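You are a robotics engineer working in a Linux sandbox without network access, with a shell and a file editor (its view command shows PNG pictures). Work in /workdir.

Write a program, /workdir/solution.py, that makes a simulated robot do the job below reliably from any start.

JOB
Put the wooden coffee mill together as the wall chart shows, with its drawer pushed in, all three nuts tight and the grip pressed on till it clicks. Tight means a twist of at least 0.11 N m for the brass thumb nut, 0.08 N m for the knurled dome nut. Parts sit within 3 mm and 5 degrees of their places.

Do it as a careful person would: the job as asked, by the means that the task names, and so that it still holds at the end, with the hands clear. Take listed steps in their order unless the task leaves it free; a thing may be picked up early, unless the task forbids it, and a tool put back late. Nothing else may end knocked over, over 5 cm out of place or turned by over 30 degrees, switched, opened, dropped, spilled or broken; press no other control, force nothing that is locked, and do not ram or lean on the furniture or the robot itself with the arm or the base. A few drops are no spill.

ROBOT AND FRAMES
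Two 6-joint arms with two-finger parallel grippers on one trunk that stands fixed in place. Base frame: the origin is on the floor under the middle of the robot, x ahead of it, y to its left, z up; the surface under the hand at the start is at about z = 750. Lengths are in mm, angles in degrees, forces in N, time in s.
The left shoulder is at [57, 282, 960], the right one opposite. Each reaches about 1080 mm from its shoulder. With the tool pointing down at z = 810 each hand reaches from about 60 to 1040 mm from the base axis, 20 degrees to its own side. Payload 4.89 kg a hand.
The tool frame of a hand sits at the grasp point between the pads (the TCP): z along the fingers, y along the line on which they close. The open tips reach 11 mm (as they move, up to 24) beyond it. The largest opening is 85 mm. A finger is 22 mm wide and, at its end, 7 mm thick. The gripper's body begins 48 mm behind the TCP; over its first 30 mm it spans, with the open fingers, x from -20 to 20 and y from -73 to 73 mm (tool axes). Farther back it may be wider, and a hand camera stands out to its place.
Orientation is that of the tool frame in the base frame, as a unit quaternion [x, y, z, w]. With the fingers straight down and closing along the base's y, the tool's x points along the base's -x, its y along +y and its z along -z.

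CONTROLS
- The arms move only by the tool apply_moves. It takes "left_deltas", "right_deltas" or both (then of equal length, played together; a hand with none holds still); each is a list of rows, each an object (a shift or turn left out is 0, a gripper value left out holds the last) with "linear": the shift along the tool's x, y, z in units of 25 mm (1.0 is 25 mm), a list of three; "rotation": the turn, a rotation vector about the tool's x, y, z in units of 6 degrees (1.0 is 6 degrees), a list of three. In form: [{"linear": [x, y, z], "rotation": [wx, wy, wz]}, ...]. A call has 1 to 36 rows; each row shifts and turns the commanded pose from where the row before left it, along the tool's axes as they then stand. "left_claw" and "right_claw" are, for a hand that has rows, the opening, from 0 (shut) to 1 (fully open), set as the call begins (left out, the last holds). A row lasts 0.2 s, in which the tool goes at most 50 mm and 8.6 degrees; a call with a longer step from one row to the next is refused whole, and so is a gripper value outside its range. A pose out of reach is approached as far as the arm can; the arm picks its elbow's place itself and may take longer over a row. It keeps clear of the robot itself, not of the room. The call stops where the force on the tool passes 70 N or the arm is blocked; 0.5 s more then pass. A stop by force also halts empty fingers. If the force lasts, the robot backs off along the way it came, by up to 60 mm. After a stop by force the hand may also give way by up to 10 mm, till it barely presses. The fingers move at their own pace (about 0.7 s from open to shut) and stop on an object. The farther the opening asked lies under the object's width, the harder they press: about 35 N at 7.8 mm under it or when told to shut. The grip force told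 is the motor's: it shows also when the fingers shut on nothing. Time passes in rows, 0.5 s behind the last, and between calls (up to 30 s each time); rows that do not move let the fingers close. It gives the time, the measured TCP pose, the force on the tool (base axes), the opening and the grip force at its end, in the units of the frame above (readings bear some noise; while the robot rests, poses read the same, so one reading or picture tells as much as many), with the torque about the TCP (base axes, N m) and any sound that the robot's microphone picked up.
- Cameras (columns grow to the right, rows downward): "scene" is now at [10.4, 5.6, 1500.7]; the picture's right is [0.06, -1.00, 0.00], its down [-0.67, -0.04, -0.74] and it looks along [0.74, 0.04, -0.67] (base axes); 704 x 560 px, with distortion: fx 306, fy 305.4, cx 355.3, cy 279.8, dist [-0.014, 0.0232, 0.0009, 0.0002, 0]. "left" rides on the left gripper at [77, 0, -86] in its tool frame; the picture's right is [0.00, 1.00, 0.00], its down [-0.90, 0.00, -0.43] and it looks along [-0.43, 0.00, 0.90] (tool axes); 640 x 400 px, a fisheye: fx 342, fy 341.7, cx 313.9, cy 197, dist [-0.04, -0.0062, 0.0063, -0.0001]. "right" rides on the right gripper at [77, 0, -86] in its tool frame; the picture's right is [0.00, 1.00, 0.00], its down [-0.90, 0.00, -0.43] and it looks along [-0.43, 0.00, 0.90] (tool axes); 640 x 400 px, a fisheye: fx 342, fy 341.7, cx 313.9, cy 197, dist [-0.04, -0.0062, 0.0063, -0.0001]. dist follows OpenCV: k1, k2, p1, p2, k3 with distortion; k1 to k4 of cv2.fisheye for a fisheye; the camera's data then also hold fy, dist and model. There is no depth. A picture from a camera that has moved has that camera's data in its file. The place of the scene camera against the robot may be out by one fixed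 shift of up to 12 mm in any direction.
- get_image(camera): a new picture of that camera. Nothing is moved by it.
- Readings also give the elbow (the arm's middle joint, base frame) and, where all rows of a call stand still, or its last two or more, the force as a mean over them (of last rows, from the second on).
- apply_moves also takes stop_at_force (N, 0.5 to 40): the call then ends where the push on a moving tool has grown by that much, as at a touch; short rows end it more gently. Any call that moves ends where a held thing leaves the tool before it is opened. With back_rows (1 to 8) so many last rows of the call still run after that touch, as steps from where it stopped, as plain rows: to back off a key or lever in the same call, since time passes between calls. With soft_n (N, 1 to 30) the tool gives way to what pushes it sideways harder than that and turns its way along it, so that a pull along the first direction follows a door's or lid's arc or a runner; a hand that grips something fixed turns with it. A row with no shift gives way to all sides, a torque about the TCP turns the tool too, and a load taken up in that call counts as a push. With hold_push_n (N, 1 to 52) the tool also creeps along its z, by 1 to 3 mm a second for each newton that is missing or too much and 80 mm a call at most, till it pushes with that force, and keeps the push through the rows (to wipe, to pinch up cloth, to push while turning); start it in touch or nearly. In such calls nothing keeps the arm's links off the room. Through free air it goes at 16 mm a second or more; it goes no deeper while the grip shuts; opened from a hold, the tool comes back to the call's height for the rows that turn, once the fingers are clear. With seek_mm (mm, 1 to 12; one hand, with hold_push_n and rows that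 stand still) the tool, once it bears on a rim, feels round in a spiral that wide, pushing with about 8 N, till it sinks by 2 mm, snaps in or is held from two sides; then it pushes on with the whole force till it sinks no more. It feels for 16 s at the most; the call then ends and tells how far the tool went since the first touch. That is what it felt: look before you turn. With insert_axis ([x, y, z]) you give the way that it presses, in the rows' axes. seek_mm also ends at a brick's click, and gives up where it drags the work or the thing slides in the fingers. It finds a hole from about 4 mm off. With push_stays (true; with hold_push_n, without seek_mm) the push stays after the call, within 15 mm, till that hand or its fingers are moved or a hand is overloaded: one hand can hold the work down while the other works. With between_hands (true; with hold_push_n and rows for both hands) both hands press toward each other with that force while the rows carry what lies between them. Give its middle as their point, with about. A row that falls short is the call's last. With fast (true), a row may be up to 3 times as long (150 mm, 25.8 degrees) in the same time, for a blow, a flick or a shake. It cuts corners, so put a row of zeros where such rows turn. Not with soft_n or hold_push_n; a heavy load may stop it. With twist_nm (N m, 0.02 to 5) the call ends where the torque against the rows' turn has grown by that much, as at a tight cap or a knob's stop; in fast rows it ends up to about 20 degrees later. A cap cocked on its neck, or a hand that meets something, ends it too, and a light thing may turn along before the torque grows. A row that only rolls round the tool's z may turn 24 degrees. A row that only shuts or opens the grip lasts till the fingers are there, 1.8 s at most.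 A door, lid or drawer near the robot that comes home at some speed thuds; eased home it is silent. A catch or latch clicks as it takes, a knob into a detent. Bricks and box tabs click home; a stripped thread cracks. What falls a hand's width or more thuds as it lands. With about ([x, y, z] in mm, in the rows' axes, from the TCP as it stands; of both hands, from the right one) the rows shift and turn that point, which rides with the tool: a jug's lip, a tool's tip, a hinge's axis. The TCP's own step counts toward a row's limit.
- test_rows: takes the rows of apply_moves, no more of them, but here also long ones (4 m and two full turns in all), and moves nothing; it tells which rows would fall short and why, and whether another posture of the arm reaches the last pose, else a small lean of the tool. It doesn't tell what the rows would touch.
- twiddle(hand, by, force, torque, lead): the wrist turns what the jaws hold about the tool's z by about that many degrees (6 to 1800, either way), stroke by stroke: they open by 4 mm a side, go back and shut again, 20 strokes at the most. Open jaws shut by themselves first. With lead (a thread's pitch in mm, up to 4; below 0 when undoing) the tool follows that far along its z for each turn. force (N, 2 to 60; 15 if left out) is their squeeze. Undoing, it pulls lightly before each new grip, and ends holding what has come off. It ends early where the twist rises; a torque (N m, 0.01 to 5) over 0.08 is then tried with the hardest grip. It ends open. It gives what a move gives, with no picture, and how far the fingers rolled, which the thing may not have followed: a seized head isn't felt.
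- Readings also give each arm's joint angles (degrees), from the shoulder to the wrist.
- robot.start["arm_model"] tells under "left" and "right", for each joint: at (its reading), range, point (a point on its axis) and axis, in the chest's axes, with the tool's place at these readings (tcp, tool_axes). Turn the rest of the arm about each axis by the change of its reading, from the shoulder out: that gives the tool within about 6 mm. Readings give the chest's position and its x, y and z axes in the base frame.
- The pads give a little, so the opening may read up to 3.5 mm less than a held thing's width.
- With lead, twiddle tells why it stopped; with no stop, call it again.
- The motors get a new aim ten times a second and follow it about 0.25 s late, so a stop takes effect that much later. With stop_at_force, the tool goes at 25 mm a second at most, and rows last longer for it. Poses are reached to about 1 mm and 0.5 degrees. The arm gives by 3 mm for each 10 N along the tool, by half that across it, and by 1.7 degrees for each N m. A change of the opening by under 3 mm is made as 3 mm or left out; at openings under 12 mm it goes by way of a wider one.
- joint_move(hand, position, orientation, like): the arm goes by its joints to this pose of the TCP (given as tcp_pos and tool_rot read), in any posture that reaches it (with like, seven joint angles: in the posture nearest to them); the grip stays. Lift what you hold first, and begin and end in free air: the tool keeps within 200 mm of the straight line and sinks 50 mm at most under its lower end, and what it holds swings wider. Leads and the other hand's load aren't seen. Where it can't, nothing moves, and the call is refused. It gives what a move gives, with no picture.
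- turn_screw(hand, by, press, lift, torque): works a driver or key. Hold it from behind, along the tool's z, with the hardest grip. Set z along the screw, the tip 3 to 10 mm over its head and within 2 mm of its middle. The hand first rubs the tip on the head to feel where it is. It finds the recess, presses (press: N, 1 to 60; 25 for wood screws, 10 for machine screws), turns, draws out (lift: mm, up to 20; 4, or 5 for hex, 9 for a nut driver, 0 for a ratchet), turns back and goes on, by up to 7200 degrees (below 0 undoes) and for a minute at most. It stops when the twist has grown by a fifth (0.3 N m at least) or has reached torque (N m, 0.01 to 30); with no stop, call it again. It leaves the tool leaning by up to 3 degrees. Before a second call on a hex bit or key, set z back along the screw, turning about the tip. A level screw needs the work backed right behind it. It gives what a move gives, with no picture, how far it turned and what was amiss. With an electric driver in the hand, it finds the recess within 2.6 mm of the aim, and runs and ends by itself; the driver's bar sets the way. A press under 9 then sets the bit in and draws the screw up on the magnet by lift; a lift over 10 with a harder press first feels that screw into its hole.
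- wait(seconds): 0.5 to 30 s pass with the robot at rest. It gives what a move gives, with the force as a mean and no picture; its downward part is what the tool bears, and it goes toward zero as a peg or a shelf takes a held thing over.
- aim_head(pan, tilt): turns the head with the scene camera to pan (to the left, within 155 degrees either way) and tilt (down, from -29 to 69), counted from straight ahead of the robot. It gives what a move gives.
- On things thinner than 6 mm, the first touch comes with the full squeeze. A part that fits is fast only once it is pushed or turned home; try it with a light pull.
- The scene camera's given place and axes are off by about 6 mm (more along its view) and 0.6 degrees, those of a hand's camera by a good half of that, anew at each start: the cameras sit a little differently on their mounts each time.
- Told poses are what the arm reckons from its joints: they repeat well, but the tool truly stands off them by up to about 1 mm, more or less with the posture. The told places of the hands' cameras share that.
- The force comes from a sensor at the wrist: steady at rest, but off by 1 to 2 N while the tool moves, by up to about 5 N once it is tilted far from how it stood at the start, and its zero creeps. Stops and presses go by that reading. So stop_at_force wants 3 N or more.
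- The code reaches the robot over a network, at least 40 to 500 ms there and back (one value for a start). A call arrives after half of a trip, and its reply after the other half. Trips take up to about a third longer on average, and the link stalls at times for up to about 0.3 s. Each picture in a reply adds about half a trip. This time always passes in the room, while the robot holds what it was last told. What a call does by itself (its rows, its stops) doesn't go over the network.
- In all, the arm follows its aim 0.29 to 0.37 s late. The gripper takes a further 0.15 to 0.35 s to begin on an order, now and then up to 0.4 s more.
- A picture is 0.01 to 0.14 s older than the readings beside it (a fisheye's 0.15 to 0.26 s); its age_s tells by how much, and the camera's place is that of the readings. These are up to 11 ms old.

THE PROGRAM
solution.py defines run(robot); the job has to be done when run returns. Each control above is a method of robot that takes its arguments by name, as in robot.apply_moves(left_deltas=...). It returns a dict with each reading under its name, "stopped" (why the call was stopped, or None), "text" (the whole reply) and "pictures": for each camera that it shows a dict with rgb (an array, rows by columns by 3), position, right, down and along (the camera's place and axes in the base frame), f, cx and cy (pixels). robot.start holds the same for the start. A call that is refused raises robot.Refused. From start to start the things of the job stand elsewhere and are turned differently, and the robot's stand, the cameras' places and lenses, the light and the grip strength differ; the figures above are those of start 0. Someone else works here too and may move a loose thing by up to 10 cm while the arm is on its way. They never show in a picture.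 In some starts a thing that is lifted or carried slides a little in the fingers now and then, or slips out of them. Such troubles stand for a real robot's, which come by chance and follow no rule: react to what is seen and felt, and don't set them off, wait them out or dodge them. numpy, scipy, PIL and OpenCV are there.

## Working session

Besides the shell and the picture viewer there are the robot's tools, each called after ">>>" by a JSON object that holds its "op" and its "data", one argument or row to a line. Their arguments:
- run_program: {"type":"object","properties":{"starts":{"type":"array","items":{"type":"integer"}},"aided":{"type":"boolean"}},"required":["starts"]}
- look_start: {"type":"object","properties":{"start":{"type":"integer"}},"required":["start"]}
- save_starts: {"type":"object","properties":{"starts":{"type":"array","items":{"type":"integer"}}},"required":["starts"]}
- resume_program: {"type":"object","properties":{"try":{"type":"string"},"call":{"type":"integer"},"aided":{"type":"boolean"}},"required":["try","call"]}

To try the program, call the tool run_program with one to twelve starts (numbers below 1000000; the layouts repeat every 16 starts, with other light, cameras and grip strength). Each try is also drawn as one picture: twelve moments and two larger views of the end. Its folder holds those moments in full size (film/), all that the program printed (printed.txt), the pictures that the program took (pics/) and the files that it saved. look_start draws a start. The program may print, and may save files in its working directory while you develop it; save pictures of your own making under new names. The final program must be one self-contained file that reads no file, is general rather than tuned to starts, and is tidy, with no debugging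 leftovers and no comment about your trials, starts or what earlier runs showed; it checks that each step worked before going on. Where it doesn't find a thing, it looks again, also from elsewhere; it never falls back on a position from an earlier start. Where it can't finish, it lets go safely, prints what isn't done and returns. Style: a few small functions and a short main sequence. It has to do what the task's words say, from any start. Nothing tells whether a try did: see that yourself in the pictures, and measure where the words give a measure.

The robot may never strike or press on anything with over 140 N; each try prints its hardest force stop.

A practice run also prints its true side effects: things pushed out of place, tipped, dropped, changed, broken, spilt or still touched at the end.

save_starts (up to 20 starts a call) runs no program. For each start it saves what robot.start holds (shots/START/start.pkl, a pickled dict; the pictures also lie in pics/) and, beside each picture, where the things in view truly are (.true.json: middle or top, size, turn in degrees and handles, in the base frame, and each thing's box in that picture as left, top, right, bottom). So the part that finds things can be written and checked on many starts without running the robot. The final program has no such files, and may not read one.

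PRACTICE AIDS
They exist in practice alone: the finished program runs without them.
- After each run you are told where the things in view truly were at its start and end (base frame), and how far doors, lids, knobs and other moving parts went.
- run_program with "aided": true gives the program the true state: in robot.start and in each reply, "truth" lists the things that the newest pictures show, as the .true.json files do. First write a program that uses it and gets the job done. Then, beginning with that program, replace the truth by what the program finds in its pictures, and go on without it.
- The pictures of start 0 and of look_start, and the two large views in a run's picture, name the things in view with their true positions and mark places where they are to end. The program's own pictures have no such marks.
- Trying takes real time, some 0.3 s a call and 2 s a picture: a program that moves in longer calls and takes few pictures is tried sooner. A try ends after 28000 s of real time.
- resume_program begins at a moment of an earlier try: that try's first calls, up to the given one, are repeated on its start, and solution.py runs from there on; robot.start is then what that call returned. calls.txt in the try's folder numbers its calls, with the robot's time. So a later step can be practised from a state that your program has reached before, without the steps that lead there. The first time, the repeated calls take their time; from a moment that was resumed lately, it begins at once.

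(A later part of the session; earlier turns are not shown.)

```bash
cd /workdir; for f in e3 e4 e5 e6 e7 e8 e9 e10 e11 e12 e13 e14; do echo "=== $f"; cat dev/$f.py; done; cat solution.py | tail -30; ls runs
```

```text
=== e3
PICS = []
def aim(A, name, target, dist, pitch, yaw=0):
    Rc = Rz(yaw) * Ry(-pitch) * DOWN
    along = Rc.apply([-0.4318, 0, 0.902])
    cam = np.array(target) - along * dist
    p = cam - Rc.apply([77, 0, -86])
    if np.linalg.norm(p[:2] - A.p[:2]) > 20 or (A.R.inv() * Rc).magnitude() > 0.3:
        h = max(A.p[2], p[2], 960)
        if h > A.p[2] + 1: A.go([A.p[0], A.p[1], h])
        A.go([p[0], p[1], h], Rc)
    A.go(p, Rc)
    A.take(A.robot.wait(seconds=0.5))
    pic = A.look(); pic['name'] = name; pic['side'] = A.side; pic['tcp'] = A.p; pic['R'] = A.R.as_quat()
    PICS.append(pic)
def run(robot):
    L, R = Arm(robot, 'left'), Arm(robot, 'right')
    L.go([500, 400, 1050], DOWN)
    for i in range(4): R.go([650, -100, 1000], DOWN)
    for i in range(3):
        R.take(robot.apply_moves(right_deltas=[{}])); print('zero', R.p, R.R.as_quat().round(4))
    for i in range(3):
        R.take(robot.apply_moves(right_deltas=[{'linear': [0.008, 0, 0]}])); print('0.2', R.p, R.R.as_quat().round(4))
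    for i in range(2):
        r = R.take(robot.wait(seconds=0.5)); print('wait', R.p, R.R.as_quat().round(4))
    print(r['text'])
    for yaw in (0, -60, 60, 120):
        aim(R, 'body', [690, 20, 840], 200, 0, yaw)
    aim(R, 'body', [690, 20, 840], 190, -25, 0)
    aim(R, 'body', [690, 20, 840], 300, 0, 0)
    aim(R, 'body', [650, 20, 820], 190, 35, 0)
    aim(R, 'body', [690, 20, 860], 200, 35, 60)
    aim(R, 'post', [690, -32, 880], 130, 35, 0)
    aim(R, 'spindle', [727, -215, 850], 140, 35, 0)
    aim(R, 'spindle', [727, -215, 810], 170, 30, 0)
    aim(R, 'spindle', [727, -215, 865], 125, -20, 0)
    aim(R, 'spindle', [727, -215, 850], 140, 35, 60)
    aim(R, 'ring', [799, -211, 765], 140, 0, 90)
    aim(R, 'ring', [799, -211, 765], 190, 30, 90)
    aim(R, 'hopper', [787, -113, 775], 160, -10, 0)
    aim(R, 'hopper', [787, -113, 775], 170, 20, 0)
    aim(R, 'crank', [714, -123, 765], 140, -10, 0)
    aim(R, 'crank', [714, -123, 765], 140, 25, 0)
    aim(R, 'small', [652, -135, 765], 135, 0, 0)
    aim(R, 'small', [652, -135, 765], 135, 30, 0)
    aim(R, 'spacer', [630, -221, 760], 130, 0, 0)
    aim(R, 'spacer', [630, -221, 760], 130, 30, 0)
    aim(R, 'grip', [547, -85, 763], 130, 0, -17)
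    aim(R, 'grip', [547, -85, 763], 130, 30, -107)
    R.go([R.p[0], R.p[1], 1000]); R.go([500, -400, 1050], DOWN)
    for yaw in (0, 60, -60, -120):
        aim(L, 'body', [690, 20, 840], 200, 0, yaw)
    aim(L, 'body', [690, 20, 840], 300, -20, 0)
    aim(L, 'drawer', [716, 227, 780], 200, -15, 0)
    aim(L, 'drawer', [716, 227, 780], 200, 25, 0)
    aim(L, 'drawer', [716, 227, 780], 230, 20, -70)
    aim(L, 'bridge', [689, 134, 765], 220, -10, -90)
    aim(L, 'bridge', [670, 134, 765], 190, 20, -30)
    aim(L, 'nut', [621, 216, 761], 130, 0, 0)
    aim(L, 'nut', [621, 216, 761], 130, 30, 0)
    pickle.dump(PICS, open('survey.pkl', 'wb'))
=== e4
def run(robot):
    np.set_printoptions(precision=2, suppress=True)
    R = Arm(robot, 'right')
    def mv(v, n=1, pad=0, **kw):
        r = R.take(robot.apply_moves(right_deltas=[{'linear': (DOWN.inv().apply(v) / 25 / n).tolist()}] * n + [{}] * pad, **kw)); return r
    cmd = R.p.copy()
    mv(np.array([520, -150, 850.]) - cmd, 10); cmd = np.array([520, -150, 850.]); print(R.p - cmd)
    for i in range(12):
        mv([0.2, 0, 0]); cmd += [0.2, 0, 0]; print('small', R.p - cmd, R.p)
    rng = np.random.default_rng(0)
    for i in range(14):
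        v = rng.normal(size=3) * (20 if i < 8 else 2); mv(v, 3, pad=0 if i % 2 else 2); cmd += v; e = R.p - cmd
        R.take(robot.wait(seconds=0.5)); print('big', i % 2, e, R.p - cmd, (R.R * DOWN.inv()).as_rotvec(degrees=True))
    v = np.array([520, -150, 790.]) - cmd; mv(v, 5, right_claw=0); cmd += v; print(R.p - cmd, R.gap)
    R.take(robot.wait(seconds=1)); R.look()
    r = mv([0, 0, -30], 10, stop_at_force=4); print(r['text'], r['stopped'])
    r = R.take(robot.wait(seconds=1)); print(R.p, R.f)
    mv([0, 0, 0]); print(R.p, R.f)
    p = R.p.copy(); mv([0, 0, 10], 2); print(R.p - p, R.f)
    for c in (0.12, 0.25, 0.5, 0.75, 0.95):
        mv([0, 0, 10], 2); mv([0,0,0], right_claw=c); print('gap', c, R.gap); R.look()
        r = mv([0, 0, -40], 20, stop_at_force=4); print(R.p, R.f, r['stopped'], r['t'])
        mv([0, 0, 10], 2)
    mv([0, 0, 20], 2); mv([0,0,0], right_claw=0)
    R.go([520, -150, 950]); R.go([790, 20, 950]); R.go([790, 20, 845])
    r = mv([-30, 0, 0], 10, stop_at_force=15); print(R.p, R.f, r['stopped'])
    for i in range(4):
        r = mv([-20, 0, 0], 8, pad=2, stop_at_force=15); print(R.p, R.f, r['stopped'])
    R.go(R.p + [20, 0, 0]); R.go(R.p + [0, 0, 130], claw=1); R.look()
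=== e5

def run(robot):
    robot = Spy(robot)
    L, R = Hand(robot, 'left'), Hand(robot, 'right')
    mill = shift(690, 20, 750)
    R.move(shift(590, -10, 980) @ tool(0))
    v = R.look(); mill, sc = fit(BODY, mill, [v], [5, 5, 0, 0, 0, 3]); print(P(mill), sc)
    g = mill @ shift(-39.5, 0, 73 + fingertip(41)) @ tool(90)
    R.move(shift(z=70) @ g, gap=56)
    v = R.look(); mill, sc = fit(BODY, mill, [v], [5, 5, 0, 0, 0, 3]); print(P(mill), sc)
    overlay(v, [(BODY, mill)], 'o1')
    g = mill @ shift(-39.5, 0, 73 + fingertip(41)) @ tool(90)
    R.move(shift(z=20) @ g); R.move(g, pace=4, stop_at_force=6); say('down', R)
    R.fingers(0); say('shut', R)
    for k in range(1, 3):
        R.move(shift(-50 * k, 10 * k) @ g, pace=10); say('pull', R)
    mill = R.pose @ inv(g) @ mill
    R.fingers(56); R.move(shift(z=70) @ R.aim)
    v = R.look(); print('expected', P(mill)); mill[:3, :3] = turn(z=heading(mill[:3, 0]))[:3, :3]; mill[2, 3] = 750
    mill, sc = fit(BODY, mill, [v], [5, 5, 0, 0, 0, 3]); print(P(mill), sc); truth(robot, 'body', 'grip')
    R.move(shift(z=50) @ R.aim, shift(560, -260, 1000) @ tool(0))
    # drawer
    d = shift(683.5, 228, 754) @ turn(z=-2)
    hold = shift(15, -40, 16) @ tool(0, 25) @ shift(z=-fingertip(5))
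    L.move(shift(z=70) @ d @ hold, gap=40)
    v = L.look(); d0 = d
    d, _ = best_shift(DRAWER, d, [v], grid(span(40, 2), span(40, 2), [0]), 2)
    d, sc = fit(DRAWER, d, [v], [5, 5, 0, 0, 0, 3]); print('drawer', P(d), sc); truth(robot, 'drawer')
    overlay(v, [(DRAWER, d)], 'o2')
    L.move(shift(z=30) @ d @ hold, gap=22); L.move(d @ hold, pace=4, stop_at_force=6); say('down', L)
    L.fingers(0); say('shut', L)
    held = inv(L.pose) @ d
    L.move(shift(z=15) @ L.aim, pace=8); L.move(shift(z=45) @ L.aim); say('lifted', L)
    v = L.look(); T, sc = fit(DRAWER, L.pose @ held, [v], [2, 2, 2, 2, 2, 2]); print('in hand', P(inv(L.pose @ held) @ T), sc); truth(robot, 'drawer')
    overlay(v, [(DRAWER, T)], 'o3')
    held = inv(L.pose) @ T
    front = mill @ shift(-55 - 92.5 - 15, 0, 12.5) @ inv(held)
    via = L.aim.copy(); via[0, 3] = front[0, 3]
    L.move(via, shift(z=40) @ front, front); say('front', L)
    v = L.look(); T, sc = fit(DRAWER, L.pose @ held, [v], [2, 2, 2, 2, 2, 2]); print('in hand', P(inv(L.pose @ held) @ T), sc)
    m2, sc = fit(BODY, mill, [v], [3, 3, 1, 0, 0, 2], others=[(DRAWER, T)]); print('mill', P(m2), sc); truth(robot, 'drawer', 'body')
    overlay(v, [(DRAWER, T), (BODY, m2)], 'o4')
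    save_state('s1', robot, (L, R), mill=mill, held=held)
    ok = L.move(mill @ shift(-55 - 32, 0, 12.5) @ inv(held), pace=4, stop_at_force=4); say('in', L)
    v = L.look(); truth(robot, 'drawer', 'body')
    L.fingers(20); L.move(shift(-25, 0, 50) @ L.aim, pace=15); say('released', L)
    v = L.look(); truth(robot, 'drawer', 'body'); overlay(v, [(BODY, mill)], 'o5')
    push = lambda x: mill @ shift(x, 0, 27) @ tool(0, 30) @ shift(z=-24)
    L.move(shift(z=30) @ push(-135), gap=0); L.move(push(-135))
    save_state('s2', robot, (L, R), mill=mill)
    L.move(push(-85), pace=3, stop_at_force=4); say('pushed', L); print(P(inv(mill) @ L.pose @ shift(z=24)))
    L.move(shift(-20, 0, 30) @ L.aim, gap=60)
    v = L.look(); truth(robot, 'drawer', 'body'); overlay(v, [(DRAWER, mill @ shift(-55, 0, 11)), (BODY, mill)], 'o6')
    save_state('s3', robot, (L, R), mill=mill)
=== e6

def run(robot):
    robot, L, R, d = load_state('/workdir/runs/008_start11/s3.pkl', robot); mill = d['mill']
    L.move(shift(z=60) @ L.aim, shift(520, 280, 960) @ tool(0))
    held = xtake(R, SPINDLE, shift(727, -215, 754), 12, 58, tool(90), 'spindle', give=(4, 4, 0, 2, 2, 0))
    mill, held = xput(R, SPINDLE, held, mill, shift(z=52), 36, 'spindle', high=940)
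    done = [(SPINDLE, shift(z=52))]
    xleave(R, 30, 70, [(s, mill @ T) for s, T in done] + [(BODY, mill)], 'spindle')
    save_state('s4', robot, (L, R), mill=mill)
    held = xtake(R, RING, shift(799, -211, 754), 54, 11, tool(0, 25), 'ring')
    mill, held = xput(R, RING, held, mill, shift(z=73), 100, 'ring', done, high=975, yaw=90)
    done = [(RING, shift(z=73))] + done
    xleave(R, 66, 100, [(s, mill @ T) for s, T in done] + [(BODY, mill)], 'ring')
    save_state('s5', robot, (L, R), mill=mill)
    held = xtake(R, HOPPER, shift(787, -113, 754), 79.5, 22, tool(0, 25), 'hopper', high=960)
    mill, held = xput(R, HOPPER, held, mill, shift(z=85), 88, 'hopper', done, high=975, yaw=90)
    done = [(HOPPER, shift(z=85))] + done
    xleave(R, 85, 80, [(s, mill @ T) for s, T in done] + [(BODY, mill)], 'hopper')
    save_state('s6', robot, (L, R), mill=mill)
=== e7

def run(robot):
    robot, L, R, d = load_state('/workdir/runs/009_start11/s6.pkl', robot); mill = d['mill']
    R.move(shift(z=30) @ R.aim, shift(560, -260, 1000) @ tool(0))
    done = [(HOPPER, shift(z=86)), (RING, shift(z=74)), (SPINDLE, shift(z=54))]
    held = xtake(L, BRIDGE, shift(689, 134, 761) @ turn(z=-2), 22, -3, tool(-2), 'bridge', give=(4, 4, 1, 0, 0, 3), high=960)
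    seat = shift(z=124) @ turn(z=-90)
    mill, held = xput(L, BRIDGE, held, mill, seat, 50, 'bridge', done, high=975)
    done = [(BRIDGE, seat)] + done
    xleave(L, 36, 55, [(s, mill @ T) for s, T in done] + [(BODY, mill)], 'bridge')
    save_state('s7', robot, (L, R), mill=mill)
    held = xtake(L, THUMB_NUT, shift(623, 258, 754), 20.6, 5, tool(90), 'thumb', high=960)
    mill, held = xput(L, THUMB_NUT, held, mill, shift(0, POST, 132), 10, 'thumb', done, high=975, yaw=-90, seek=False)
    save_state('s8', robot, (L, R), mill=mill, held=held)
    v = L.look(); truth(robot, 'thumb')
    for k in range(4):
        r = L.note(robot.twiddle(hand='left', by=1800, lead=1., torque=.15)); L.aim = L.pose; say('twiddled', L)
        print('   rel', P(inv(mill) @ L.pose @ held))
        v = L.look(); truth(robot, 'thumb', 'body'); overlay(v, [(BODY, mill)], 'tw%d' % k)
        if 'twist' in r['text']: break
    save_state('s9', robot, (L, R), mill=mill, held=held)
=== e8

def xtwiddle(robot, h, name, torque, lead, mill, held, **k):
    for n in range(6):
        r = h.note(robot.twiddle(hand=h.side, by=1800, lead=lead, torque=torque, **k)); h.aim = h.pose; say('twiddled', h)
        print('   rel', P(inv(mill) @ h.pose @ held))
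        v = h.look(); truth(robot, name, 'body', 'mill crank'); overlay(v, [(BODY, mill)], 'tw_%s%d' % (name, n))
        if 'twist' in r['text']: print(r['text'][-900:]); break

def run(robot):
    robot, L, R, d = load_state('/workdir/runs/010_start11/s9.pkl', robot); mill = d['mill']
    done = [(BRIDGE, shift(z=124) @ turn(z=-90)), (HOPPER, shift(z=86)), (RING, shift(z=74)), (SPINDLE, shift(z=54))]
    L.move(shift(z=50) @ L.aim)
    held = xtake(L, THUMB_NUT, shift(626, 206, 754), 20.6, 9, tool(90), 'thumb', high=975)
    mill, held = xput(L, THUMB_NUT, held, mill, shift(0, -POST, 132), 10, 'thumb', done, high=975, yaw=0, seek=False)
    L.fingers(29); L.move(shift(z=-3) @ L.aim); held = shift(z=-3) @ held
    xtwiddle(robot, L, 'thumb', .15, 1.2, mill, held, force=30)
    L.move(shift(z=60) @ L.aim, shift(520, 280, 1000) @ tool(0))
    save_state('s10', robot, (L, R), mill=mill)
    held = xtake(R, SPACER, shift(631, -220, 754), 16, 4, tool(90), 'spacer', high=960)
    mill, held = xput(R, SPACER, held, mill, shift(z=133), 40, 'spacer', done, high=975, yaw=90)
    done = [(SPACER, shift(z=133))] + done
    xleave(R, 30, 55, [(s, mill @ T) for s, T in done] + [(BODY, mill)], 'spacer')
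    save_state('s11', robot, (L, R), mill=mill)
    held = xtake(R, WHEEL, shift(655, -90, 754), 29.4, 2, tool(90), 'wheel', high=975)
    mill, held = xput(R, WHEEL, held, mill, shift(z=145), 28, 'wheel', done, high=975, yaw=90)
    done = [(WHEEL, shift(z=145))] + done
    xleave(R, 42, 45, [(s, mill @ T) for s, T in done] + [(BODY, mill)], 'wheel')
    save_state('s12', robot, (L, R), mill=mill)
    held = xtake(R, CRANK, shift(714, -86.5, 754) @ turn(z=-89), 11.5, 2, tool(91), 'mill crank', give=(4, 4, 0, 0, 0, 3), at=(24, 0), high=975)
    seat = shift(z=154) @ turn(z=-90)
    mill, held = xput(R, CRANK, held, mill, seat, 19, 'mill crank', done, high=975)
    done = [(CRANK, seat)] + done
    xleave(R, 28, 45, [(s, mill @ T) for s, T in done] + [(BODY, mill)], 'mill crank')
    save_state('s13', robot, (L, R), mill=mill)
=== e9

def run(robot):
    robot, L, R, d = load_state('/workdir/runs/011_start11/s13.pkl', robot); mill = d['mill']
    done = [(CRANK, shift(z=155) @ turn(z=-90)), (WHEEL, shift(z=146)), (SPACER, shift(z=134)), (BRIDGE, shift(z=124) @ turn(z=-90)), (HOPPER, shift(z=86)), (SPINDLE, shift(z=54))]
    held = xtake(R, DOME_NUT, shift(652, -154, 754), 21.4, 4, tool(90), 'dome', high=985)
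    L.move(shift(470, 120, 990) @ tool(-60, 30), shift(*carry(mill, [-70, 40, 190])) @ tool(-40, 40), gap=85)
    v = L.look(); overlay(v, [(s, mill @ T) for s, T in done], 'side0')
    L.move(shift(-60, 80, 10) @ L.aim)
    mill, held = xput(R, DOME_NUT, held, mill, shift(z=164), 12, 'dome', done, high=985, yaw=60, seek=False)
    v = L.look(); truth(robot, 'dome', 'mill crank', 'spindle'); overlay(v, [(s, mill @ T) for s, T in done], 'side1')
    save_state('s14', robot, (L, R), mill=mill, held=held)
    for n in range(8):
        r = R.note(robot.twiddle(hand='right', by=720, lead=1.25, torque=.12)); R.aim = R.pose; say('twiddled', R)
        print('   rel', P(inv(mill) @ R.pose @ held))
        v = L.look(); truth(robot, 'dome', 'mill crank', 'spindle'); overlay(v, [(s, mill @ T) for s, T in done], 'side%d' % (n + 2))
        if 'twist' in r['text']: break
    save_state('s15', robot, (L, R), mill=mill, held=held)
=== e10

def run(robot):
    robot, L, R, d = load_state('/workdir/runs/011_start11/s13.pkl', robot); mill = d['mill']
    done = [(CRANK, shift(z=155) @ turn(z=-90)), (WHEEL, shift(z=146)), (SPACER, shift(z=134)), (BRIDGE, shift(z=124) @ turn(z=-90)), (HOPPER, shift(z=86)), (SPINDLE, shift(z=54))]
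    held = xtake(R, DOME_NUT, shift(652, -154, 754), 21.4, 4, tool(90), 'dome', high=985)
    mill, held = xput(R, DOME_NUT, held, mill, shift(z=164), 12, 'dome', done, high=985, yaw=60, seek=False)
    stop = mill @ shift(-10, -68, 160) @ tool(0, 80) @ shift(z=-24)
    L.move(shift(-90, 60, 20) @ stop, shift(-40) @ stop, gap=0); L.move(stop, pace=6, stop_at_force=4); say('stop', L)
    v = L.look(); truth(robot, 'dome', 'mill crank', 'spindle'); overlay(v, [(s, mill @ T) for s, T in done], 'side1')
    for n in range(4):
        r = R.note(robot.twiddle(hand='right', by=1800, lead=1.25, torque=.12)); R.aim = R.pose; say('twiddled', R)
        print('   rel', P(inv(mill) @ R.pose @ held))
        v = R.look(); truth(robot, 'dome', 'mill crank', 'spindle', 'body'); overlay(v, [(s, mill @ T) for s, T in done], 'side%d' % (n + 2))
        if 'twist' in r['text']: break
    L.move(shift(-50) @ L.aim, shift(500, 280, 980) @ tool(0))
    R.move(shift(z=40) @ R.aim); R.move(shift(*carry(mill, [0, -50, 235])) @ tool(90), gap=60)
    v = R.look(); crank, sc = fit(CRANK, mill @ shift(z=155) @ turn(z=-92), [v], [1, 1, 1, 2, 2, 5], pivot=[0, 0, 0], others=[(DOME_NUT, mill @ shift(z=164))])
    print('crank', P(inv(mill) @ crank), sc); overlay(v, [(CRANK, crank)], 'crank'); truth(robot, 'dome', 'mill crank', 'body')
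    save_state('s15', robot, (L, R), mill=mill, crank=crank)
    g = shift(547, -85, 763.3) @ turn(z=-107) @ turn(y=90) @ shift(z=-16.5)
    grasp = lambda g: shift(*carry(g, [0, 0, 22])) @ tool(heading(g[:3, 2]), -30) @ shift(z=-17)
    R.move(shift(0, -60, 0) @ R.aim, shift(z=120) @ grasp(g), shift(z=40) @ grasp(g), gap=42)
    v = R.look(); g, sc = fit(GRIP, g, [v], [4, 4, .5, 4, 4, 6]); print('grip', P(g), g[:3, 2], sc); overlay(v, [(GRIP, g)], 'grip_a')
    R.move(shift(z=22) @ grasp(g)); R.move(grasp(g), pace=5, stop_at_force=6); say('down', R); R.fingers(0); say('shut', R)
    held = inv(R.pose) @ g
    R.move(shift(z=20) @ R.aim, pace=10); R.move(shift(0, -30, 200) @ R.aim)
    held = xheld(R, GRIP, held, 'grip_b', 'grip')
    seat = crank @ shift(68, 0, 8.7)
    seat = seat @ turn(z=45 - heading((seat @ inv(held))[:3, 1]) + 90)
    goal = lambda dz: seat @ shift(z=dz) @ inv(held)
    R.move(goal(45), goal(25)); say('above', R)
    v = R.look(); held = xheld(R, GRIP, held, 'grip_c', 'grip', v); overlay(v, [(GRIP, R.pose @ held), (CRANK, crank), (BODY, mill)], 'grip_c')
    R.move(goal(16), pace=10); R.move(goal(-3), pace=3, stop_at_force=5); say('touch', R); print('   rel', P(inv(seat) @ R.pose @ held))
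    v = R.look(); truth(robot, 'grip', 'mill crank')
    save_state('s16', robot, (L, R), mill=mill, crank=crank, held=held)
    for f in (15, 30, 40):
        R.move(goal(-20), pace=1.5, stop_at_force=f); say('press', R); print('   rel', P(inv(seat) @ R.pose @ held)); print(extra(R.reply['text']))
        clicked = 'click' in R.reply['text']
        v = R.look(); truth(robot, 'grip', 'mill crank', 'body')
        if clicked: break
    R.fingers(42); R.move(shift(z=40) @ R.aim)
    v = R.look(); truth(robot, 'grip', 'mill crank', 'body', 'dome'); overlay(v, [(GRIP, seat), (CRANK, crank), (BODY, mill)], 'grip_d')
    R.move(shift(500, -280, 1000) @ tool(0))
=== e11

def run(robot):
    robot, L, R, d = resume(robot, '/workdir/runs/011_start11/s13.pkl', 206)
    centre = R.pose[:3, 3].copy(); centre[2] = 943.5
    def regrip():
        R.fingers(31); R.move(shift(*centre) @ tool(90), pace=30); R.fingers(0); print('   gripped', R.force, R.reply['right_ft_torque'])
    yaws(robot, R)
    for tw in (.02, .04):
        regrip(); roll(R, 90, 6, twist_nm=tw); yaws(robot, R)
    for f in (15, 30, 45):
        regrip(); R.move(R.aim, R.aim, R.aim, R.aim, hold_push_n=f, push_stays=True); print('   pushed', R.force, R.reply['right_ft_torque'], R.pose[2, 3])
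        roll(R, 120, 6, hold_push_n=f, twist_nm=.2); yaws(robot, R)
=== e12

def run(robot):
    robot, L, R, d = resume(robot, '/workdir/runs/011_start11/s13.pkl', 206)
    L.move(shift(-50) @ L.aim, shift(500, 280, 980) @ tool(0))
    c = R.pose[:3, 3].copy()
    at = lambda z, yaw=90: shift(c[0], c[1], z + 24.2) @ tool(yaw)
    R.move(at(940, heading(-R.aim[:3, 0])), at(940))
    for gap in (0, 12, 15, 18):
        R.move(at(939), gap=gap); R.move(at(939)); R.move(at(915), pace=1.5, stop_at_force=4); print('gap', gap, R.gap, 'tip z %.1f' % (R.pose[2, 3] - 24.2), R.force)
        R.move(at(939))
    yaws(robot, R)
    for gap, f in ((15, 20), (15, 30), (15, 40)):
        R.move(at(938), gap=gap); R.move(at(938)); R.move(at(915), pace=2, stop_at_force=4)
        R.move(R.aim, R.aim, R.aim, R.aim, hold_push_n=f, push_stays=True); print('   pushed', R.force, R.reply['right_ft_torque'], R.pose[2, 3], R.gap, R.reply['right_gripper_force'])
        roll(R, 40, 4, hold_push_n=f, push_stays=True); roll(R, 40, 4, hold_push_n=f); yaws(robot, R)
        R.move(shift(z=15) @ R.aim)
=== e13

def run(robot):
    robot, L, R, d = resume(robot, '/workdir/runs/011_start11/s13.pkl', 206); mill = d['mill']
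    pinch = mill @ shift(8, 22.3, 146) @ tool(0, 80) @ shift(z=-fingertip(74))
    L.move(shift(-50) @ L.aim, shift(-70) @ pinch, gap=0)
    centre = R.pose[:3, 3].copy(); centre[2] = 943.5
    R.move(shift(*centre) @ tool(heading(-R.aim[:3, 0])))
    roll(R, -(140 - heading(-R.aim[:3, 0])), 24)
    roll(R, 280, 24, still=4, right_claw=.22); yaws(robot, R)
    roll(R, -230, 24, still=3, right_claw=.36)
    L.move(shift(-30) @ pinch, gap=85); L.move(pinch, pace=5, stop_at_force=5); say('pinch', L)
    L.fingers(0); say('pinched', L); print(L.reply['left_gripper_force'])
    v = L.look(); overlay(v, [(BODY, mill)], 'pinch')
    R.move(shift(*centre) @ tool(90))
    for tw in (.06, .12, .16):
        R.fingers(0); roll(R, 60, 3, twist_nm=tw); yaws(robot, R); say('', L); R.fingers(30)
    L.fingers(85); L.move(shift(-60) @ L.aim); yaws(robot, R)
=== e14

def run(robot):
    import time
    t0 = time.time()
    body = [t for t in robot.start['truth'] if t['name'] == 'coffee mill body'][0]['centre']
    L, R = Hand(robot, 'left'), Hand(robot, 'right')
    out = []
    def keep(h, pic): out.append(dict(side=h.side, picture=pic, pose=h.pose, mount=h.mount, white=h.white, gap=h.gap))
    for h in (L, R): keep(h, robot.start['pictures'][h.side])
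    for h in (L, R):
        o = h.outward
        for dx, dy, z in ((-170, 110, 930), (-50, 177, 920)):
            h.move(shift(body[0] + dx, body[1] + o * dy, z) @ tool(0))
            keep(h, robot.get_image(camera=h.side)['pictures'][h.side])
    pickle.dump(out, open('survey.pkl', 'wb'))
    print('wall', t0, time.time(), 'sim', h.reply['t'])
def overlay(v, items, name, scale=2):
    im = cv2.resize((255 * np.clip(v.colour[..., ::-1] * .8, 0, 1) ** .65).astype(np.uint8), None, fx=scale, fy=scale, interpolation=cv2.INTER_CUBIC)
    for k, (s, T) in enumerate(items):
        for q in v.outline(s, T, [(a, b) for a, b in items if b is not T])[1]:
            cv2.circle(im, tuple(((q + .5) * scale - .5).round().astype(int)), 1, [(255, 0, 255), (255, 255, 0), (0, 255, 0)][min(k, 2)], -1)
    cv2.imwrite(name + '.png', im)
def save_state(name, robot, hands, **more):
    pickle.dump(dict(n=robot.n, hands={h.side: {k: v for k, v in h.__dict__.items() if k not in ('robot', 'reply')} for h in hands}, **more), open(name + '.pkl', 'wb'))
    print('STATE', name, 'at call', robot.n)
def load_state(path, robot):
    d = pickle.load(open(path, 'rb')); robot = Spy(robot, d['n']); hands = []
    for side in ('left', 'right'):
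        h = Hand.__new__(Hand); h.__dict__.update(d['hands'][side]); h.robot = robot; hands.append(h)
    return robot, hands[0], hands[1], d

def run(robot):
    import time
    t0 = time.time()
    body = [t for t in robot.start['truth'] if t['name'] == 'coffee mill body'][0]['centre']
    L, R = Hand(robot, 'left'), Hand(robot, 'right')
    out = []
    def keep(h, pic): out.append(dict(side=h.side, picture=pic, pose=h.pose, mount=h.mount, white=h.white, gap=h.gap))
    for h in (L, R): keep(h, robot.start['pictures'][h.side])
    for h in (L, R):
        o = h.outward
        for dx, dy, z in ((-170, 110, 930), (-50, 177, 920)):
            h.move(shift(body[0] + dx, body[1] + o * dy, z) @ tool(0))
            keep(h, robot.get_image(camera=h.side)['pictures'][h.side])
    pickle.dump(out, open('survey.pkl', 'wb'))
    print('wall', t0, time.time(), 'sim', h.reply['t'])
002_start1
003_start0
004_start11
005_start11
006_start11
007_start11
008_start11
009_start11
010_start11
011_start11
012_start11
013_start11
014_start11
015_start11
016_start11
017_start16
017_start17
017_start18
017_start19
017_start20
017_start21
017_start22
017_start23
017_start24
017_start25
017_start26
017_start27
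018_start28
018_start29
018_start30
018_start31
```

View /workdir/start0/pics/000_scene.png

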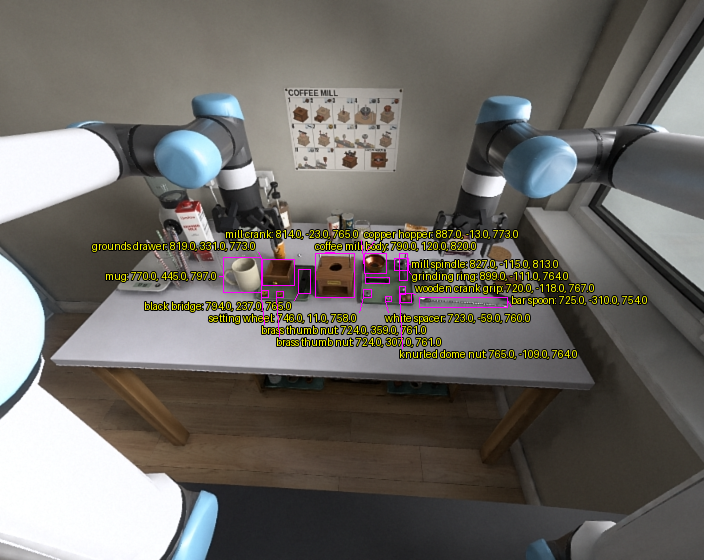

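```bash
cd /workdir; ls runs/008_start11 runs/013_start11; cat lay.py; python3 lay.py | head -60
```

```text
runs/008_start11:
calls.txt
film
film.png
o1.png
o2.png
o3.png
o4.png
o5.png
o6.png
pics
printed.txt
s1.pkl
s2.pkl
s3.pkl
solution.py

runs/013_start11:
calls.txt
crank.png
dome_a.png
dome_b.png
dome_c.png
film
film.png
grip_a.png
grip_b.png
grip_c.png
grip_d.png
pics
printed.txt
s15.pkl
s16.pkl
side1.png
side2.png
side3.png
side4.png
side5.png
solution.py
import json,pickle
for s in range(16):
    d=pickle.load(open(f'shots/{s}/start.pkl','rb'))
    T={}
    for c in ['scene','left','right']:
        for t in json.load(open(f'shots/{s}/pics/000_{c}.true.json'))['things']:
            T[(t['name'],tuple(t['centre']))]=t
    b=[t for t in T.values() if t['name']=='coffee mill body'][0]
    print('START',s,'body',b['centre'],b['yaw'],b['size'],d['left_tcp_pos'],d['right_tcp_pos'],d['head pan, tilt'],d['pictures']['scene']['f'],d['pictures']['left']['f'])
    for t in T.values():
        if t is b: continue
        print('   %-20s'%t['name'],[t['centre'][0]-b['centre'][0],t['centre'][1]-b['centre'][1]],t['foot_top_z'],t['size'],t['yaw'],t['tilt'])
START 0 body [790.0, 120.0, 820.0] -90.0 [124.0, 124.0, 141.0] [570.7, 274.4, 1084.1] [563.5, -200.9, 1084.7] [3.3, 42.4] 306.0 342.0
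   grounds drawer       [29.0, 211.0] [754.0, 793.0] [94.0, 121.0, 39.0] -90.0 0
   black bridge         [4.0, 117.0] [761.0, 769.0] [120.0, 22.0, 8.0] 0.0 0
   mill spindle         [37.0, -235.0] [754.0, 873.0] [32.0, 32.0, 119.0] -90.0 0
   grinding ring        [109.0, -231.0] [754.0, 775.0] [54.0, 54.0, 21.0] -90.0 0
   copper hopper        [97.0, -133.0] [754.0, 792.0] [80.0, 80.0, 38.0] -90.0 0
   white spacer         [-67.0, -179.0] [754.0, 766.0] [16.0, 16.0, 12.0] -153.0 0
   setting wheel        [-44.0, -109.0] [754.0, 763.0] [30.0, 30.0, 9.0] 59.0 0
   mill crank           [24.0, -143.0] [754.0, 777.0] [87.0, 20.0, 23.0] -90.0 0
   brass thumb nut      [-66.0, 239.0] [754.0, 768.0] [21.0, 21.0, 14.0] -90.0 0
   brass thumb nut      [-66.0, 187.0] [754.0, 768.0] [21.0, 21.0, 14.0] -90.0 0
   knurled dome nut     [-25.0, -229.0] [754.0, 774.0] [22.0, 22.0, 20.0] -90.0 0
   wooden crank grip    [-70.0, -238.0] [754.0, 781.0] [27.0, 27.0, 33.0] -62.0 91
   bar spoon            [-65.0, -430.0] [750.0, 757.0] [290.0, 24.0, 7.0] 88.0 0
   mug                  [-20.0, 325.0] [750.0, 845.0] [116.0, 78.0, 95.0] 110.0 0
   blue ice cream ball  [23.0, -340.0] [767.0, 791.0] [24.0, 24.0, 24.0] -10.0 1
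START 1 body [840.0, -30.0, 820.0] -90.0 [124.0, 124.0, 141.0] [546.7, 123.4, 1110.8] [539.9, -372.6, 1099.2] [0.7, 45.1] 361.8 342.0
   grounds drawer       [29.0, 211.0] [754.0, 793.0] [94.0, 121.0, 39.0] -90.0 0
   black bridge         [4.0, 117.0] [761.0, 769.0] [120.0, 22.0, 8.0] 0.0 0
   mill spindle         [37.0, -235.0] [754.0, 873.0] [32.0, 32.0, 119.0] -90.0 0
   grinding ring        [109.0, -231.0] [754.0, 775.0] [54.0, 54.0, 21.0] -90.0 0
   copper hopper        [97.0, -133.0] [754.0, 792.0] [80.0, 80.0, 38.0] -90.0 0
   white spacer         [-72.0, -236.0] [754.0, 766.0] [16.0, 16.0, 12.0] -77.0 0
   setting wheel        [-25.0, -115.0] [754.0, 763.0] [30.0, 30.0, 9.0] -90.0 0
   mill crank           [24.0, -143.0] [754.0, 777.0] [87.0, 20.0, 23.0] -90.0 0
   brass thumb nut      [-69.0, 167.0] [754.0, 768.0] [21.0, 21.0, 14.0] -21.0 0
   brass thumb nut      [-98.0, 92.0] [750.0, 764.0] [21.0, 21.0, 14.0] -92.0 0
   knurled dome nut     [-17.0, -250.0] [754.0, 774.0] [22.0, 22.0, 20.0] -77.0 0
   wooden crank grip    [-123.0, -78.0] [750.0, 777.0] [27.0, 27.0, 33.0] -104.0 91
   bar spoon            [-65.0, -430.0] [750.0, 757.0] [290.0, 24.0, 7.0] 88.0 0
START 2 body [790.0, 70.0, 820.0] -90.0 [124.0, 124.0, 141.0] [623.1, 215.4, 1057.1] [627.6, -262.6, 1129.9] [7.1, 43.3] 286.9 342.0
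   grounds drawer       [29.0, 211.0] [754.0, 793.0] [94.0, 121.0, 39.0] -90.0 0
   black bridge         [4.0, 117.0] [761.0, 769.0] [120.0, 22.0, 8.0] 0.0 0
   mill spindle         [37.0, -235.0] [754.0, 873.0] [32.0, 32.0, 119.0] -90.0 0
   grinding ring        [109.0, -231.0] [754.0, 775.0] [54.0, 54.0, 21.0] -90.0 0
   copper hopper        [97.0, -133.0] [754.0, 792.0] [80.0, 80.0, 38.0] -90.0 0
   white spacer         [-24.0, -240.0] [754.0, 766.0] [16.0, 16.0, 12.0] -60.0 0
   setting wheel        [-26.0, -153.0] [754.0, 763.0] [30.0, 30.0, 9.0] -96.0 0
   mill crank           [24.0, -143.0] [754.0, 777.0] [87.0, 20.0, 23.0] -90.0 0
   brass thumb nut      [-66.0, 239.0] [754.0, 768.0] [21.0, 21.0, 14.0] -90.0 0
   brass thumb nut      [-66.0, 187.0] [754.0, 768.0] [21.0, 21.0, 14.0] -90.0 0
   knurled dome nut     [-72.0, -122.0] [754.0, 774.0] [22.0, 22.0, 20.0] -149.0 0
   wooden crank grip    [-65.0, -243.0] [745.0, 788.0] [27.0, 27.0, 33.0] 77.0 73
   mug                  [-20.0, 325.0] [750.0, 845.0] [116.0, 78.0, 95.0] 110.0 0
   left mill tray       [4.0, 177.0] [750.0, 762.0] [180.0, 180.0, 12.0] -90.0 0
   bar spoon            [-65.0, -430.0] [750.0, 757.0] [290.0, 24.0, 7.0] 88.0 0
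START 3 body [790.0, 70.0, 820.0] -90.0 [124.0, 124.0, 141.0] [508.4, 236.3, 1097.6] [653.7, -256.1, 1034.9] [2.0, 43.2] 261.7 342.0
   grounds drawer       [29.0, 211.0] [754.0, 793.0] [94.0, 121.0, 39.0] -90.0 0
   black bridge         [4.0, 117.0] [761.0, 769.0] [120.0, 22.0, 8.0] 0.0 0
   mill spindle         [37.0, -235.0] [754.0, 873.0] [32.0, 32.0, 119.0] -90.0 0
   grinding ring        [109.0, -231.0] [754.0, 775.0] [54.0, 54.0, 21.0] -90.0 0
   copper hopper        [97.0, -133.0] [754.0, 792.0] [80.0, 80.0, 38.0] -90.0 0
   white spacer         [-19.0, -169.0] [754.0, 766.0] [16.0, 16.0, 12.0] -90.0 0
   setting wheel        [-25.0, -115.0] [754.0, 763.0] [30.0, 30.0, 9.0] -90.0 0
   mill crank           [24.0, -143.0] [754.0, 777.0] [87.0, 20.0, 23.0] -90.0 0
   brass thumb nut      [-66.0, 239.0] [754.0, 768.0] [21.0, 21.0, 14.0] -90.0 0
   brass thumb nut      [-59.0, 163.0] [754.0, 768.0] [21.0, 21.0, 14.0] 140.0 0
   knurled dome nut     [-25.0, -229.0] [754.0, 774.0] [22.0, 22.0, 20.0] -90.0 0
   wooden crank grip    [-116.0, -32.0] [750.0, 777.0] [27.0, 27.0, 33.0] 68.0 91
   bar spoon            [-65.0, -430.0] [750.0, 757.0] [290.0, 24.0, 7.0] 88.0 0Traceback (most recent call last):
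  File "/workdir/lay.py", line 12, in <module>
    print('   %-20s'%t['name'],[t['centre'][0]-b['centre'][0],t['centre'][1]-b['centre'][1]],t['foot_top_z'],t['size'],t['yaw'],t['tilt'])
    ~~~~~^^^^^^^^^^^^^^^^^^^^^^^^^^^^^^^^^^^^^^^^^^^^^^^^^^^^^^^^^^^^^^^^^^^^^^^^^^^^^^^^^^^^^^^^^^^^^^^^^^^^^^^^^^^^^^^^^^^^^^^^^^^^^^^^^
BrokenPipeError: [Errno 32] Broken pipe
```

```bash
cd /workdir; cat runs/013_start11/printed.txt | cut -c1-260 | tail -60
```

```text
      truth mill spindle [591.0, 38.0, 864.0] [804.0, 923.0] 172.0 1
      truth mill crank [591.0, 3.0, 913.0] [897.0, 929.0] -88.0 6
      truth knurled dome nut [590.0, 37.0, 925.0] [915.0, 936.0] 24.0 1
   #204 twiddle {'hand': 'right', 'by': 1800, 'lead': 1.25, 'torque': 0.12} | fingers rolled: 900.0 / strokes: 6
#204 t=900 twiddled right [590.3  37.6 944.6] err [0. 0. 0.] F [-0.7  0.3  0.5] gap 33.1
   rel [  0.06  -1.07 167.32] [  0.54   0.47 146.42]
      truth coffee mill body [591.0, 38.0, 820.0] [750.0, 891.0] -87.0 0
      truth mill spindle [591.0, 38.0, 864.0] [804.0, 923.0] -87.0 0
      truth mill crank [592.0, 3.0, 915.0] [900.0, 929.0] -89.0 3
      truth knurled dome nut [591.0, 37.0, 924.0] [914.0, 935.0] -144.0 0
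   #206 twiddle {'hand': 'right', 'by': 1800, 'lead': 1.25, 'torque': 0.12} | fingers rolled: 900.0 / strokes: 6
#206 t=964 twiddled right [591.   37.9 945.9] err [0. 0. 0.] F [-0.2  0.4  0.3] gap 32.0
   rel [  0.8   -0.62 168.62] [  0.63  -0.07 146.32]
      truth coffee mill body [591.0, 38.0, 820.0] [750.0, 891.0] -87.0 0
      truth mill spindle [591.0, 38.0, 863.0] [804.0, 923.0] 96.0 0
      truth mill crank [592.0, 3.0, 915.0] [901.0, 929.0] -89.0 3
      truth knurled dome nut [591.0, 37.0, 924.0] [914.0, 935.0] 38.0 0
crank [ -0.04   0.09 155.1 ] [ -0.77  -0.28 -91.65] 0.6255101680212951
      truth coffee mill body [591.0, 38.0, 820.0] [750.0, 891.0] -87.0 0
      truth mill crank [592.0, 3.0, 915.0] [901.0, 929.0] -89.0 3
      truth knurled dome nut [591.0, 37.0, 924.0] [914.0, 935.0] 38.0 0
STATE s15 at call 211
grip [552.02 -69.17 762.52] [ 80.13  58.95 -82.97] [-0.3  -0.95  0.03] 0.703288643119855
#215 t=988 down right [542.9 -98.7 778.3] err [-0.04 -0.43  0.29] F [-1.1  0.6  0.2] gap 42.1
#216 t=990 shut right [542.9 -98.7 778.2] err [-0.04 -0.43  0.19] F [-1.1  0.7  0.4] gap 26.9
   in hand [-0.17  0.11  0.52] [-0.08  1.19  0.  ] 0.74 at [551.94 -99.27 982.15]
      truth wooden crank grip [547.0, -114.0, 983.0] [969.0, 997.0] -117.0 91
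#220 t=1001 above right [582.  -39.1 970.4] err [-0.   -0.35  0.02] F [-0.8  0.5  0.1] gap 26.9
   in hand [ 0.41 -0.01  0.  ] [-0.09  0.2   0.  ] 0.64 at [592.79 -28.67 939.57]
      truth wooden crank grip [592.0, -30.0, 955.0] [938.0, 973.0] -135.0 3
   #223 apply_moves {'stop_at_force': 5} | stopped in row 6 (right hand): touch
#223 t=1005 touch right [581.8 -40.2 952.7] err [0. 0. 0.] F [-0.4  0.2 -0.1] gap 26.9
   rel [-0.4  -0.92  7.38] [-0.07 -0.07 -0.47]
      truth mill crank [591.0, 4.0, 915.0] [901.0, 929.0] -89.0 3
      truth wooden crank grip [592.0, -30.0, 938.0] [921.0, 955.0] -135.0 2
STATE s16 at call 224
   #225 apply_moves {'stop_at_force': 15} | stopped in row 15 (right hand): touch
#225 t=1009 press right [581.5 -41.1 942.6] err [0. 0. 0.] F [-0.2 -0.8  3.3] gap 26.9
   rel [-0.98 -1.44 -2.65] [-0.3  -0.36 -0.55]
stopped in row 15 (right hand): touch
      truth coffee mill body [591.0, 38.0, 820.0] [750.0, 891.0] -87.0 0
      truth mill crank [591.0, 3.0, 914.0] [900.0, 929.0] -89.0 4
      truth wooden crank grip [592.0, -31.0, 928.0] [911.0, 945.0] -135.0 2
   #227 heard: snap
#227 t=1013 press right [581.7 -41.1 932.1] err [0. 0. 0.] F [-0.9 -6.4 18.6] gap 26.9
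   rel [ -0.54  -1.37 -13.07] [-0.11 -0.67 -0.34]
heard: snap
      truth coffee mill body [591.0, 38.0, 820.0] [750.0, 891.0] -87.0 0
      truth mill crank [591.0, 3.0, 913.0] [898.0, 929.0] -89.0 5
      truth wooden crank grip [591.0, -32.0, 925.0] [907.0, 943.0] -135.0 5
#229 t=1016 press right [581.4 -40.2 925.1] err [-0.04 -0.52 -0.23] F [-1.4 -6.9 17.8] gap 26.9
   rel [ -0.02  -0.42 -20.05] [-0.02 -0.71 -0.28]

      truth coffee mill body [591.0, 38.0, 820.0] [750.0, 891.0] -87.0 0
      truth mill crank [590.0, 3.0, 913.0] [897.0, 929.0] -90.0 6
      truth wooden crank grip [590.0, -32.0, 924.0] [906.0, 942.0] -136.0 5
      truth coffee mill body [591.0, 38.0, 820.0] [750.0, 891.0] -87.0 0
      truth mill crank [590.0, 3.0, 915.0] [900.0, 929.0] -90.0 4
      truth knurled dome nut [590.0, 37.0, 924.0] [914.0, 935.0] 37.0 1
      truth wooden crank grip [590.0, -32.0, 927.0] [909.0, 944.0] -136.0 4
```

```bash
cd /workdir; grep -h -E "twiddle|seek|rel |touch" runs/009_start11/printed.txt runs/010_start11/printed.txt runs/011_start11/printed.txt | cut -c1-330 | head -70
```

```text
   rel [-0.24 -0.05 89.7 ] [0.25 0.02 0.24]
   #46 apply_moves {'stop_at_force': 5} | stopped in row 11 (right hand): touch
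#46 t=91 touch right [593.1  41.  886. ] err [ 0.32 -0.12  0.57] F [-0.2 -0.2  0.9] gap 11.5
   rel [ 0.15  0.11 53.3 ] [0.17 0.11 0.23]
   rel [  0.69   0.15 174.77] [ 0.07 -0.58 86.71]
   #61 apply_moves {'stop_at_force': 5} | stopped in row 26 (right hand): touch
#61 t=123 touch right [593.5  31.2 865.1] err [0. 0. 0.] F [-0.7 -0.2 -2.3] gap 54.1
   rel [ 0.7   0.46 83.84] [-0.05 -0.45 86.71]
   #62 apply_moves {'hold_push_n': 12, 'seek_mm': 3, 'insert_axis': [0.43652902635159624, -0.0006687522634642162, 0.8996899254314995]} | the right tool went since the first touch: [-1.5, 1.7, 0.2] / stopped in row 1 (right hand): it sank and bears again, or is held from two sides; the commanded pose is now the measured one
#62 t=130 seek right [592.   32.7 859. ] err [0. 0. 0.] F [-0.4 -0.5 -2.4] gap 54.1
   rel [-0.8   1.82 77.67] [-0.41 -0.16 87.29]
   #63 apply_moves {'stop_at_force': 5} | stopped in row 2 (right hand): touch
#63 t=131 touch right [592.3  32.4 858.9] err [ 0.3 -0.3 -0.1] F [ 0.3 -0.6 -0.3] gap 54.1
   rel [-0.52  1.5  77.57] [-0.41 -0.16 87.29]
   #64 apply_moves {'hold_push_n': 12, 'seek_mm': 3, 'insert_axis': [0.43652902635159624, -0.0006687522634642162, 0.8996899254314995]} | the right tool went since the first touch: [-1.6, -4.3, 0.1] / stopped in row 1 (right hand): it sank and bears again, or is held from two sides; the commanded pose is now the measured one
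#64 t=143 seek right [590.5  28.5 858.9] err [0. 0. 0.] F [-0.6  0.3 -2.2] gap 54.1
   rel [-2.63 -2.16 77.61] [ 0.05 -0.11 86.95]
   rel [  0.09  -0.22 174.89] [ 0.02 -0.18 86.92]
   #79 apply_moves {'stop_at_force': 5} | stopped in row 24 (right hand): touch
#79 t=176 touch right [591.6  32.3 870.1] err [0. 0. 0.] F [-0.1 -0.2 -0.3] gap 80.0
   rel [ 0.76 -0.66 86.09] [ 0.02 -0.18 86.92]
   rel [  0.12  -0.37 175.33] [ -0.15  -0.22 -89.99]
   #95 apply_moves {'stop_at_force': 5} | stopped in row 12 (left hand): touch
#95 t=207 touch left [591.7  37.4 911.4] err [0. 0. 0.] F [-0.3 -0.6 -0.4] gap 22.1
   rel [  0.6   -0.83 138.43] [ -0.02  -0.1  -89.91]
   #96 apply_moves {'hold_push_n': 12, 'seek_mm': 3, 'insert_axis': [-0.006830430672074602, -0.0021338521122113395, 0.9999743956182064]} | the left tool went since the first touch: [-0.2, -0.5, -16.5] / stopped in row 1 (left hand): it sank and bears again, or is held from two sides; the commanded pose is now the measured one
#96 t=211 seek left [591.5  37.2 894.5] err [0. 0. 0.] F [-0.2 -0.7  1. ] gap 22.1
   rel [  0.38  -1.09 121.53] [ -0.15  -0.22 -89.91]
#97 t=213 touch left [591.4  37.4 894.6] err [0. 0. 0.] F [-0.5 -3.   0. ] gap 22.1
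   rel [  0.3   -0.88 121.63] [ -0.15  -0.22 -89.91]
   #104 apply_moves {'stop_at_force': 6} | stopped in row 4 (left hand): touch
   rel [ -0.09  47.59 144.59] [  0.01   0.91 176.31]
   #112 apply_moves {'stop_at_force': 5} | stopped in row 4 (left hand): touch
#112 t=244 touch left [587.9  86.4 919.8] err [0. 0. 0.] F [-0.2 -0.3  0.8] gap 20.7
   rel [ -0.05  49.13 137.79] [  0.13   0.78 176.32]
   #114 twiddle {'hand': 'left', 'by': 1800, 'lead': 1.0, 'torque': 0.15} | fingers rolled: 980.0 / strokes: 6
#114 t=309 twiddled left [587.9  86.7 918.1] err [0. 0. 0.] F [ 0.2 -0.2 -0.4] gap 31.5
   rel [ -0.54  49.48 136.1 ] [-0.21  1.3  96.62]
   #116 twiddle {'hand': 'left', 'by': 1800, 'lead': 1.0, 'torque': 0.15} | fingers rolled: 900.0 / strokes: 6
#116 t=373 twiddled left [588.   86.8 916.3] err [0. 0. 0.] F [ 0.3 -0.2 -0.3] gap 31.3
   rel [ -0.19  49.71 134.29] [-0.41  0.76 96.39]
   #118 twiddle {'hand': 'left', 'by': 1800, 'lead': 1.0, 'torque': 0.15} | fingers rolled: 324.0 / strokes: 5 / stopped: the twist at the wrist rose to the torque asked for
#118 t=424 twiddled left [587.6  87.3 916. ] err [0. 0. 0.] F [-0.4 -0.3 -0.5] gap 30.4
   rel [ -0.47  49.67 134.  ] [  0.32   1.82 168.12]
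   rel [ -0.53 -49.68 144.39] [ -0.15  -0.09 -93.29]
   #132 apply_moves {'stop_at_force': 5} | stopped in row 4 (left hand): touch
#132 t=451 touch left [592.9 -11.2 921.3] err [-0.03  0.19  0.49] F [-0.1 -0.4  0.5] gap 20.7
   rel [ -0.31 -49.27 137.19] [ -0.25  -0.18 -93.29]
   #135 twiddle {'hand': 'left', 'by': 1800, 'lead': 1.2, 'torque': 0.15, 'force': 30} | fingers rolled: 1080.0 / strokes: 7
#135 t=522 twiddled left [593.  -11.4 915. ] err [0. 0. 0.] F [ 0.  -0.6 -0.3] gap 31.5
   rel [ -1.52 -49.21 133.88] [-0.8  -0.13 86.83]
   #137 twiddle {'hand': 'left', 'by': 1800, 'lead': 1.2, 'torque': 0.15, 'force': 30} | fingers rolled: 844.0 / strokes: 7 / stopped: the twist at the wrist rose to the torque asked for
#137 t=599 twiddled left [593.5 -11.2 913.5] err [0. 0. 0.] F [ 0.5 -0.8 -0.4] gap 31.5
   rel [ -0.24 -49.63 132.39] [   0.41    0.34 -162.12]
   rel [  0.47   0.44 175.07] [ 0.06  0.16 -3.56]
   #151 apply_moves {'stop_at_force': 5} | stopped in row 12 (right hand): touch
#151 t=627 touch right [590.4  39.5 912.1] err [0. 0. 0.] F [-0.1  0.5  0.6] gap 15.2
   rel [  0.38   0.65 133.37] [ 0.06  0.16 -3.56]
   rel [ -0.37   0.25 174.34] [ 0.12 -0.07 -3.77]
   #166 apply_moves {'stop_at_force': 5} | stopped in row 9 (right hand): touch
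#166 t=651 touch right [590.3  38.4 921.7] err [-0.27  0.05 -0.05] F [-0.3  0.2  1.1] gap 29.2
   rel [ -0.29   0.07 145.54] [-0.04 -0.06 -3.85]
   rel [  0.22   0.52 174.41] [  0.42   0.51 -89.77]
   #181 apply_moves {'stop_at_force': 5} | stopped in row 6 (right hand): touch
#181 t=676 touch right [591.7  14.1 931. ] err [0. 0. 0.] F [0.1 0.2 0.9] gap 12.0
   rel [  0.1    0.05 154.  ] [  0.8    0.49 -89.77]
```

```bash
cd /workdir; cat dev/mont.py; ls runs/011_start11/*.png | tr '\n' ' '; python3 dev/mont.py 2>&1 | tail -1
```

```text
import cv2,sys,numpy as np
def mont(fs,out,cols=2,scale=1.5,flip=True,crop=None,label=True):
    ims=[]
    for f in fs:
        im=cv2.imread(f) if isinstance(f,str) else f
        if flip: im=im[::-1,::-1].copy()
        if crop: im=im[crop[1]:crop[3],crop[0]:crop[2]]
        im=cv2.resize(im,None,fx=scale,fy=scale,interpolation=cv2.INTER_CUBIC)
        if label and isinstance(f,str): cv2.putText(im,f.split('/')[-1][:-4],(5,18),0,0.6,(0,255,255),2)
        ims.append(im)
    h=max(i.shape[0] for i in ims); w=max(i.shape[1] for i in ims)
    ims=[cv2.copyMakeBorder(i,0,h-i.shape[0],0,w-i.shape[1],0) for i in ims]
    while len(ims)%cols: ims.append(np.zeros_like(ims[0]))
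    cv2.imwrite(out,np.vstack([np.hstack(ims[i:i+cols]) for i in range(0,len(ims),cols)]))
runs/011_start11/film.png runs/011_start11/mill crank_a.png runs/011_start11/mill crank_b.png runs/011_start11/mill crank_c.png runs/011_start11/mill crank_d.png runs/011_start11/spacer_a.png runs/011_start11/spacer_b.png runs/011_start11/spacer_c.png runs/011_start11/spacer_d.png runs/011_start11/thumb_a.png runs/011_start11/thumb_b.png runs/011_start11/thumb_c.png runs/011_start11/tw_thumb0.png runs/011_start11/tw_thumb1.png runs/011_start11/wheel_a.png runs/011_start11/wheel_b.png runs/011_start11/wheel_c.png runs/011_start11/wheel_d.png 
```

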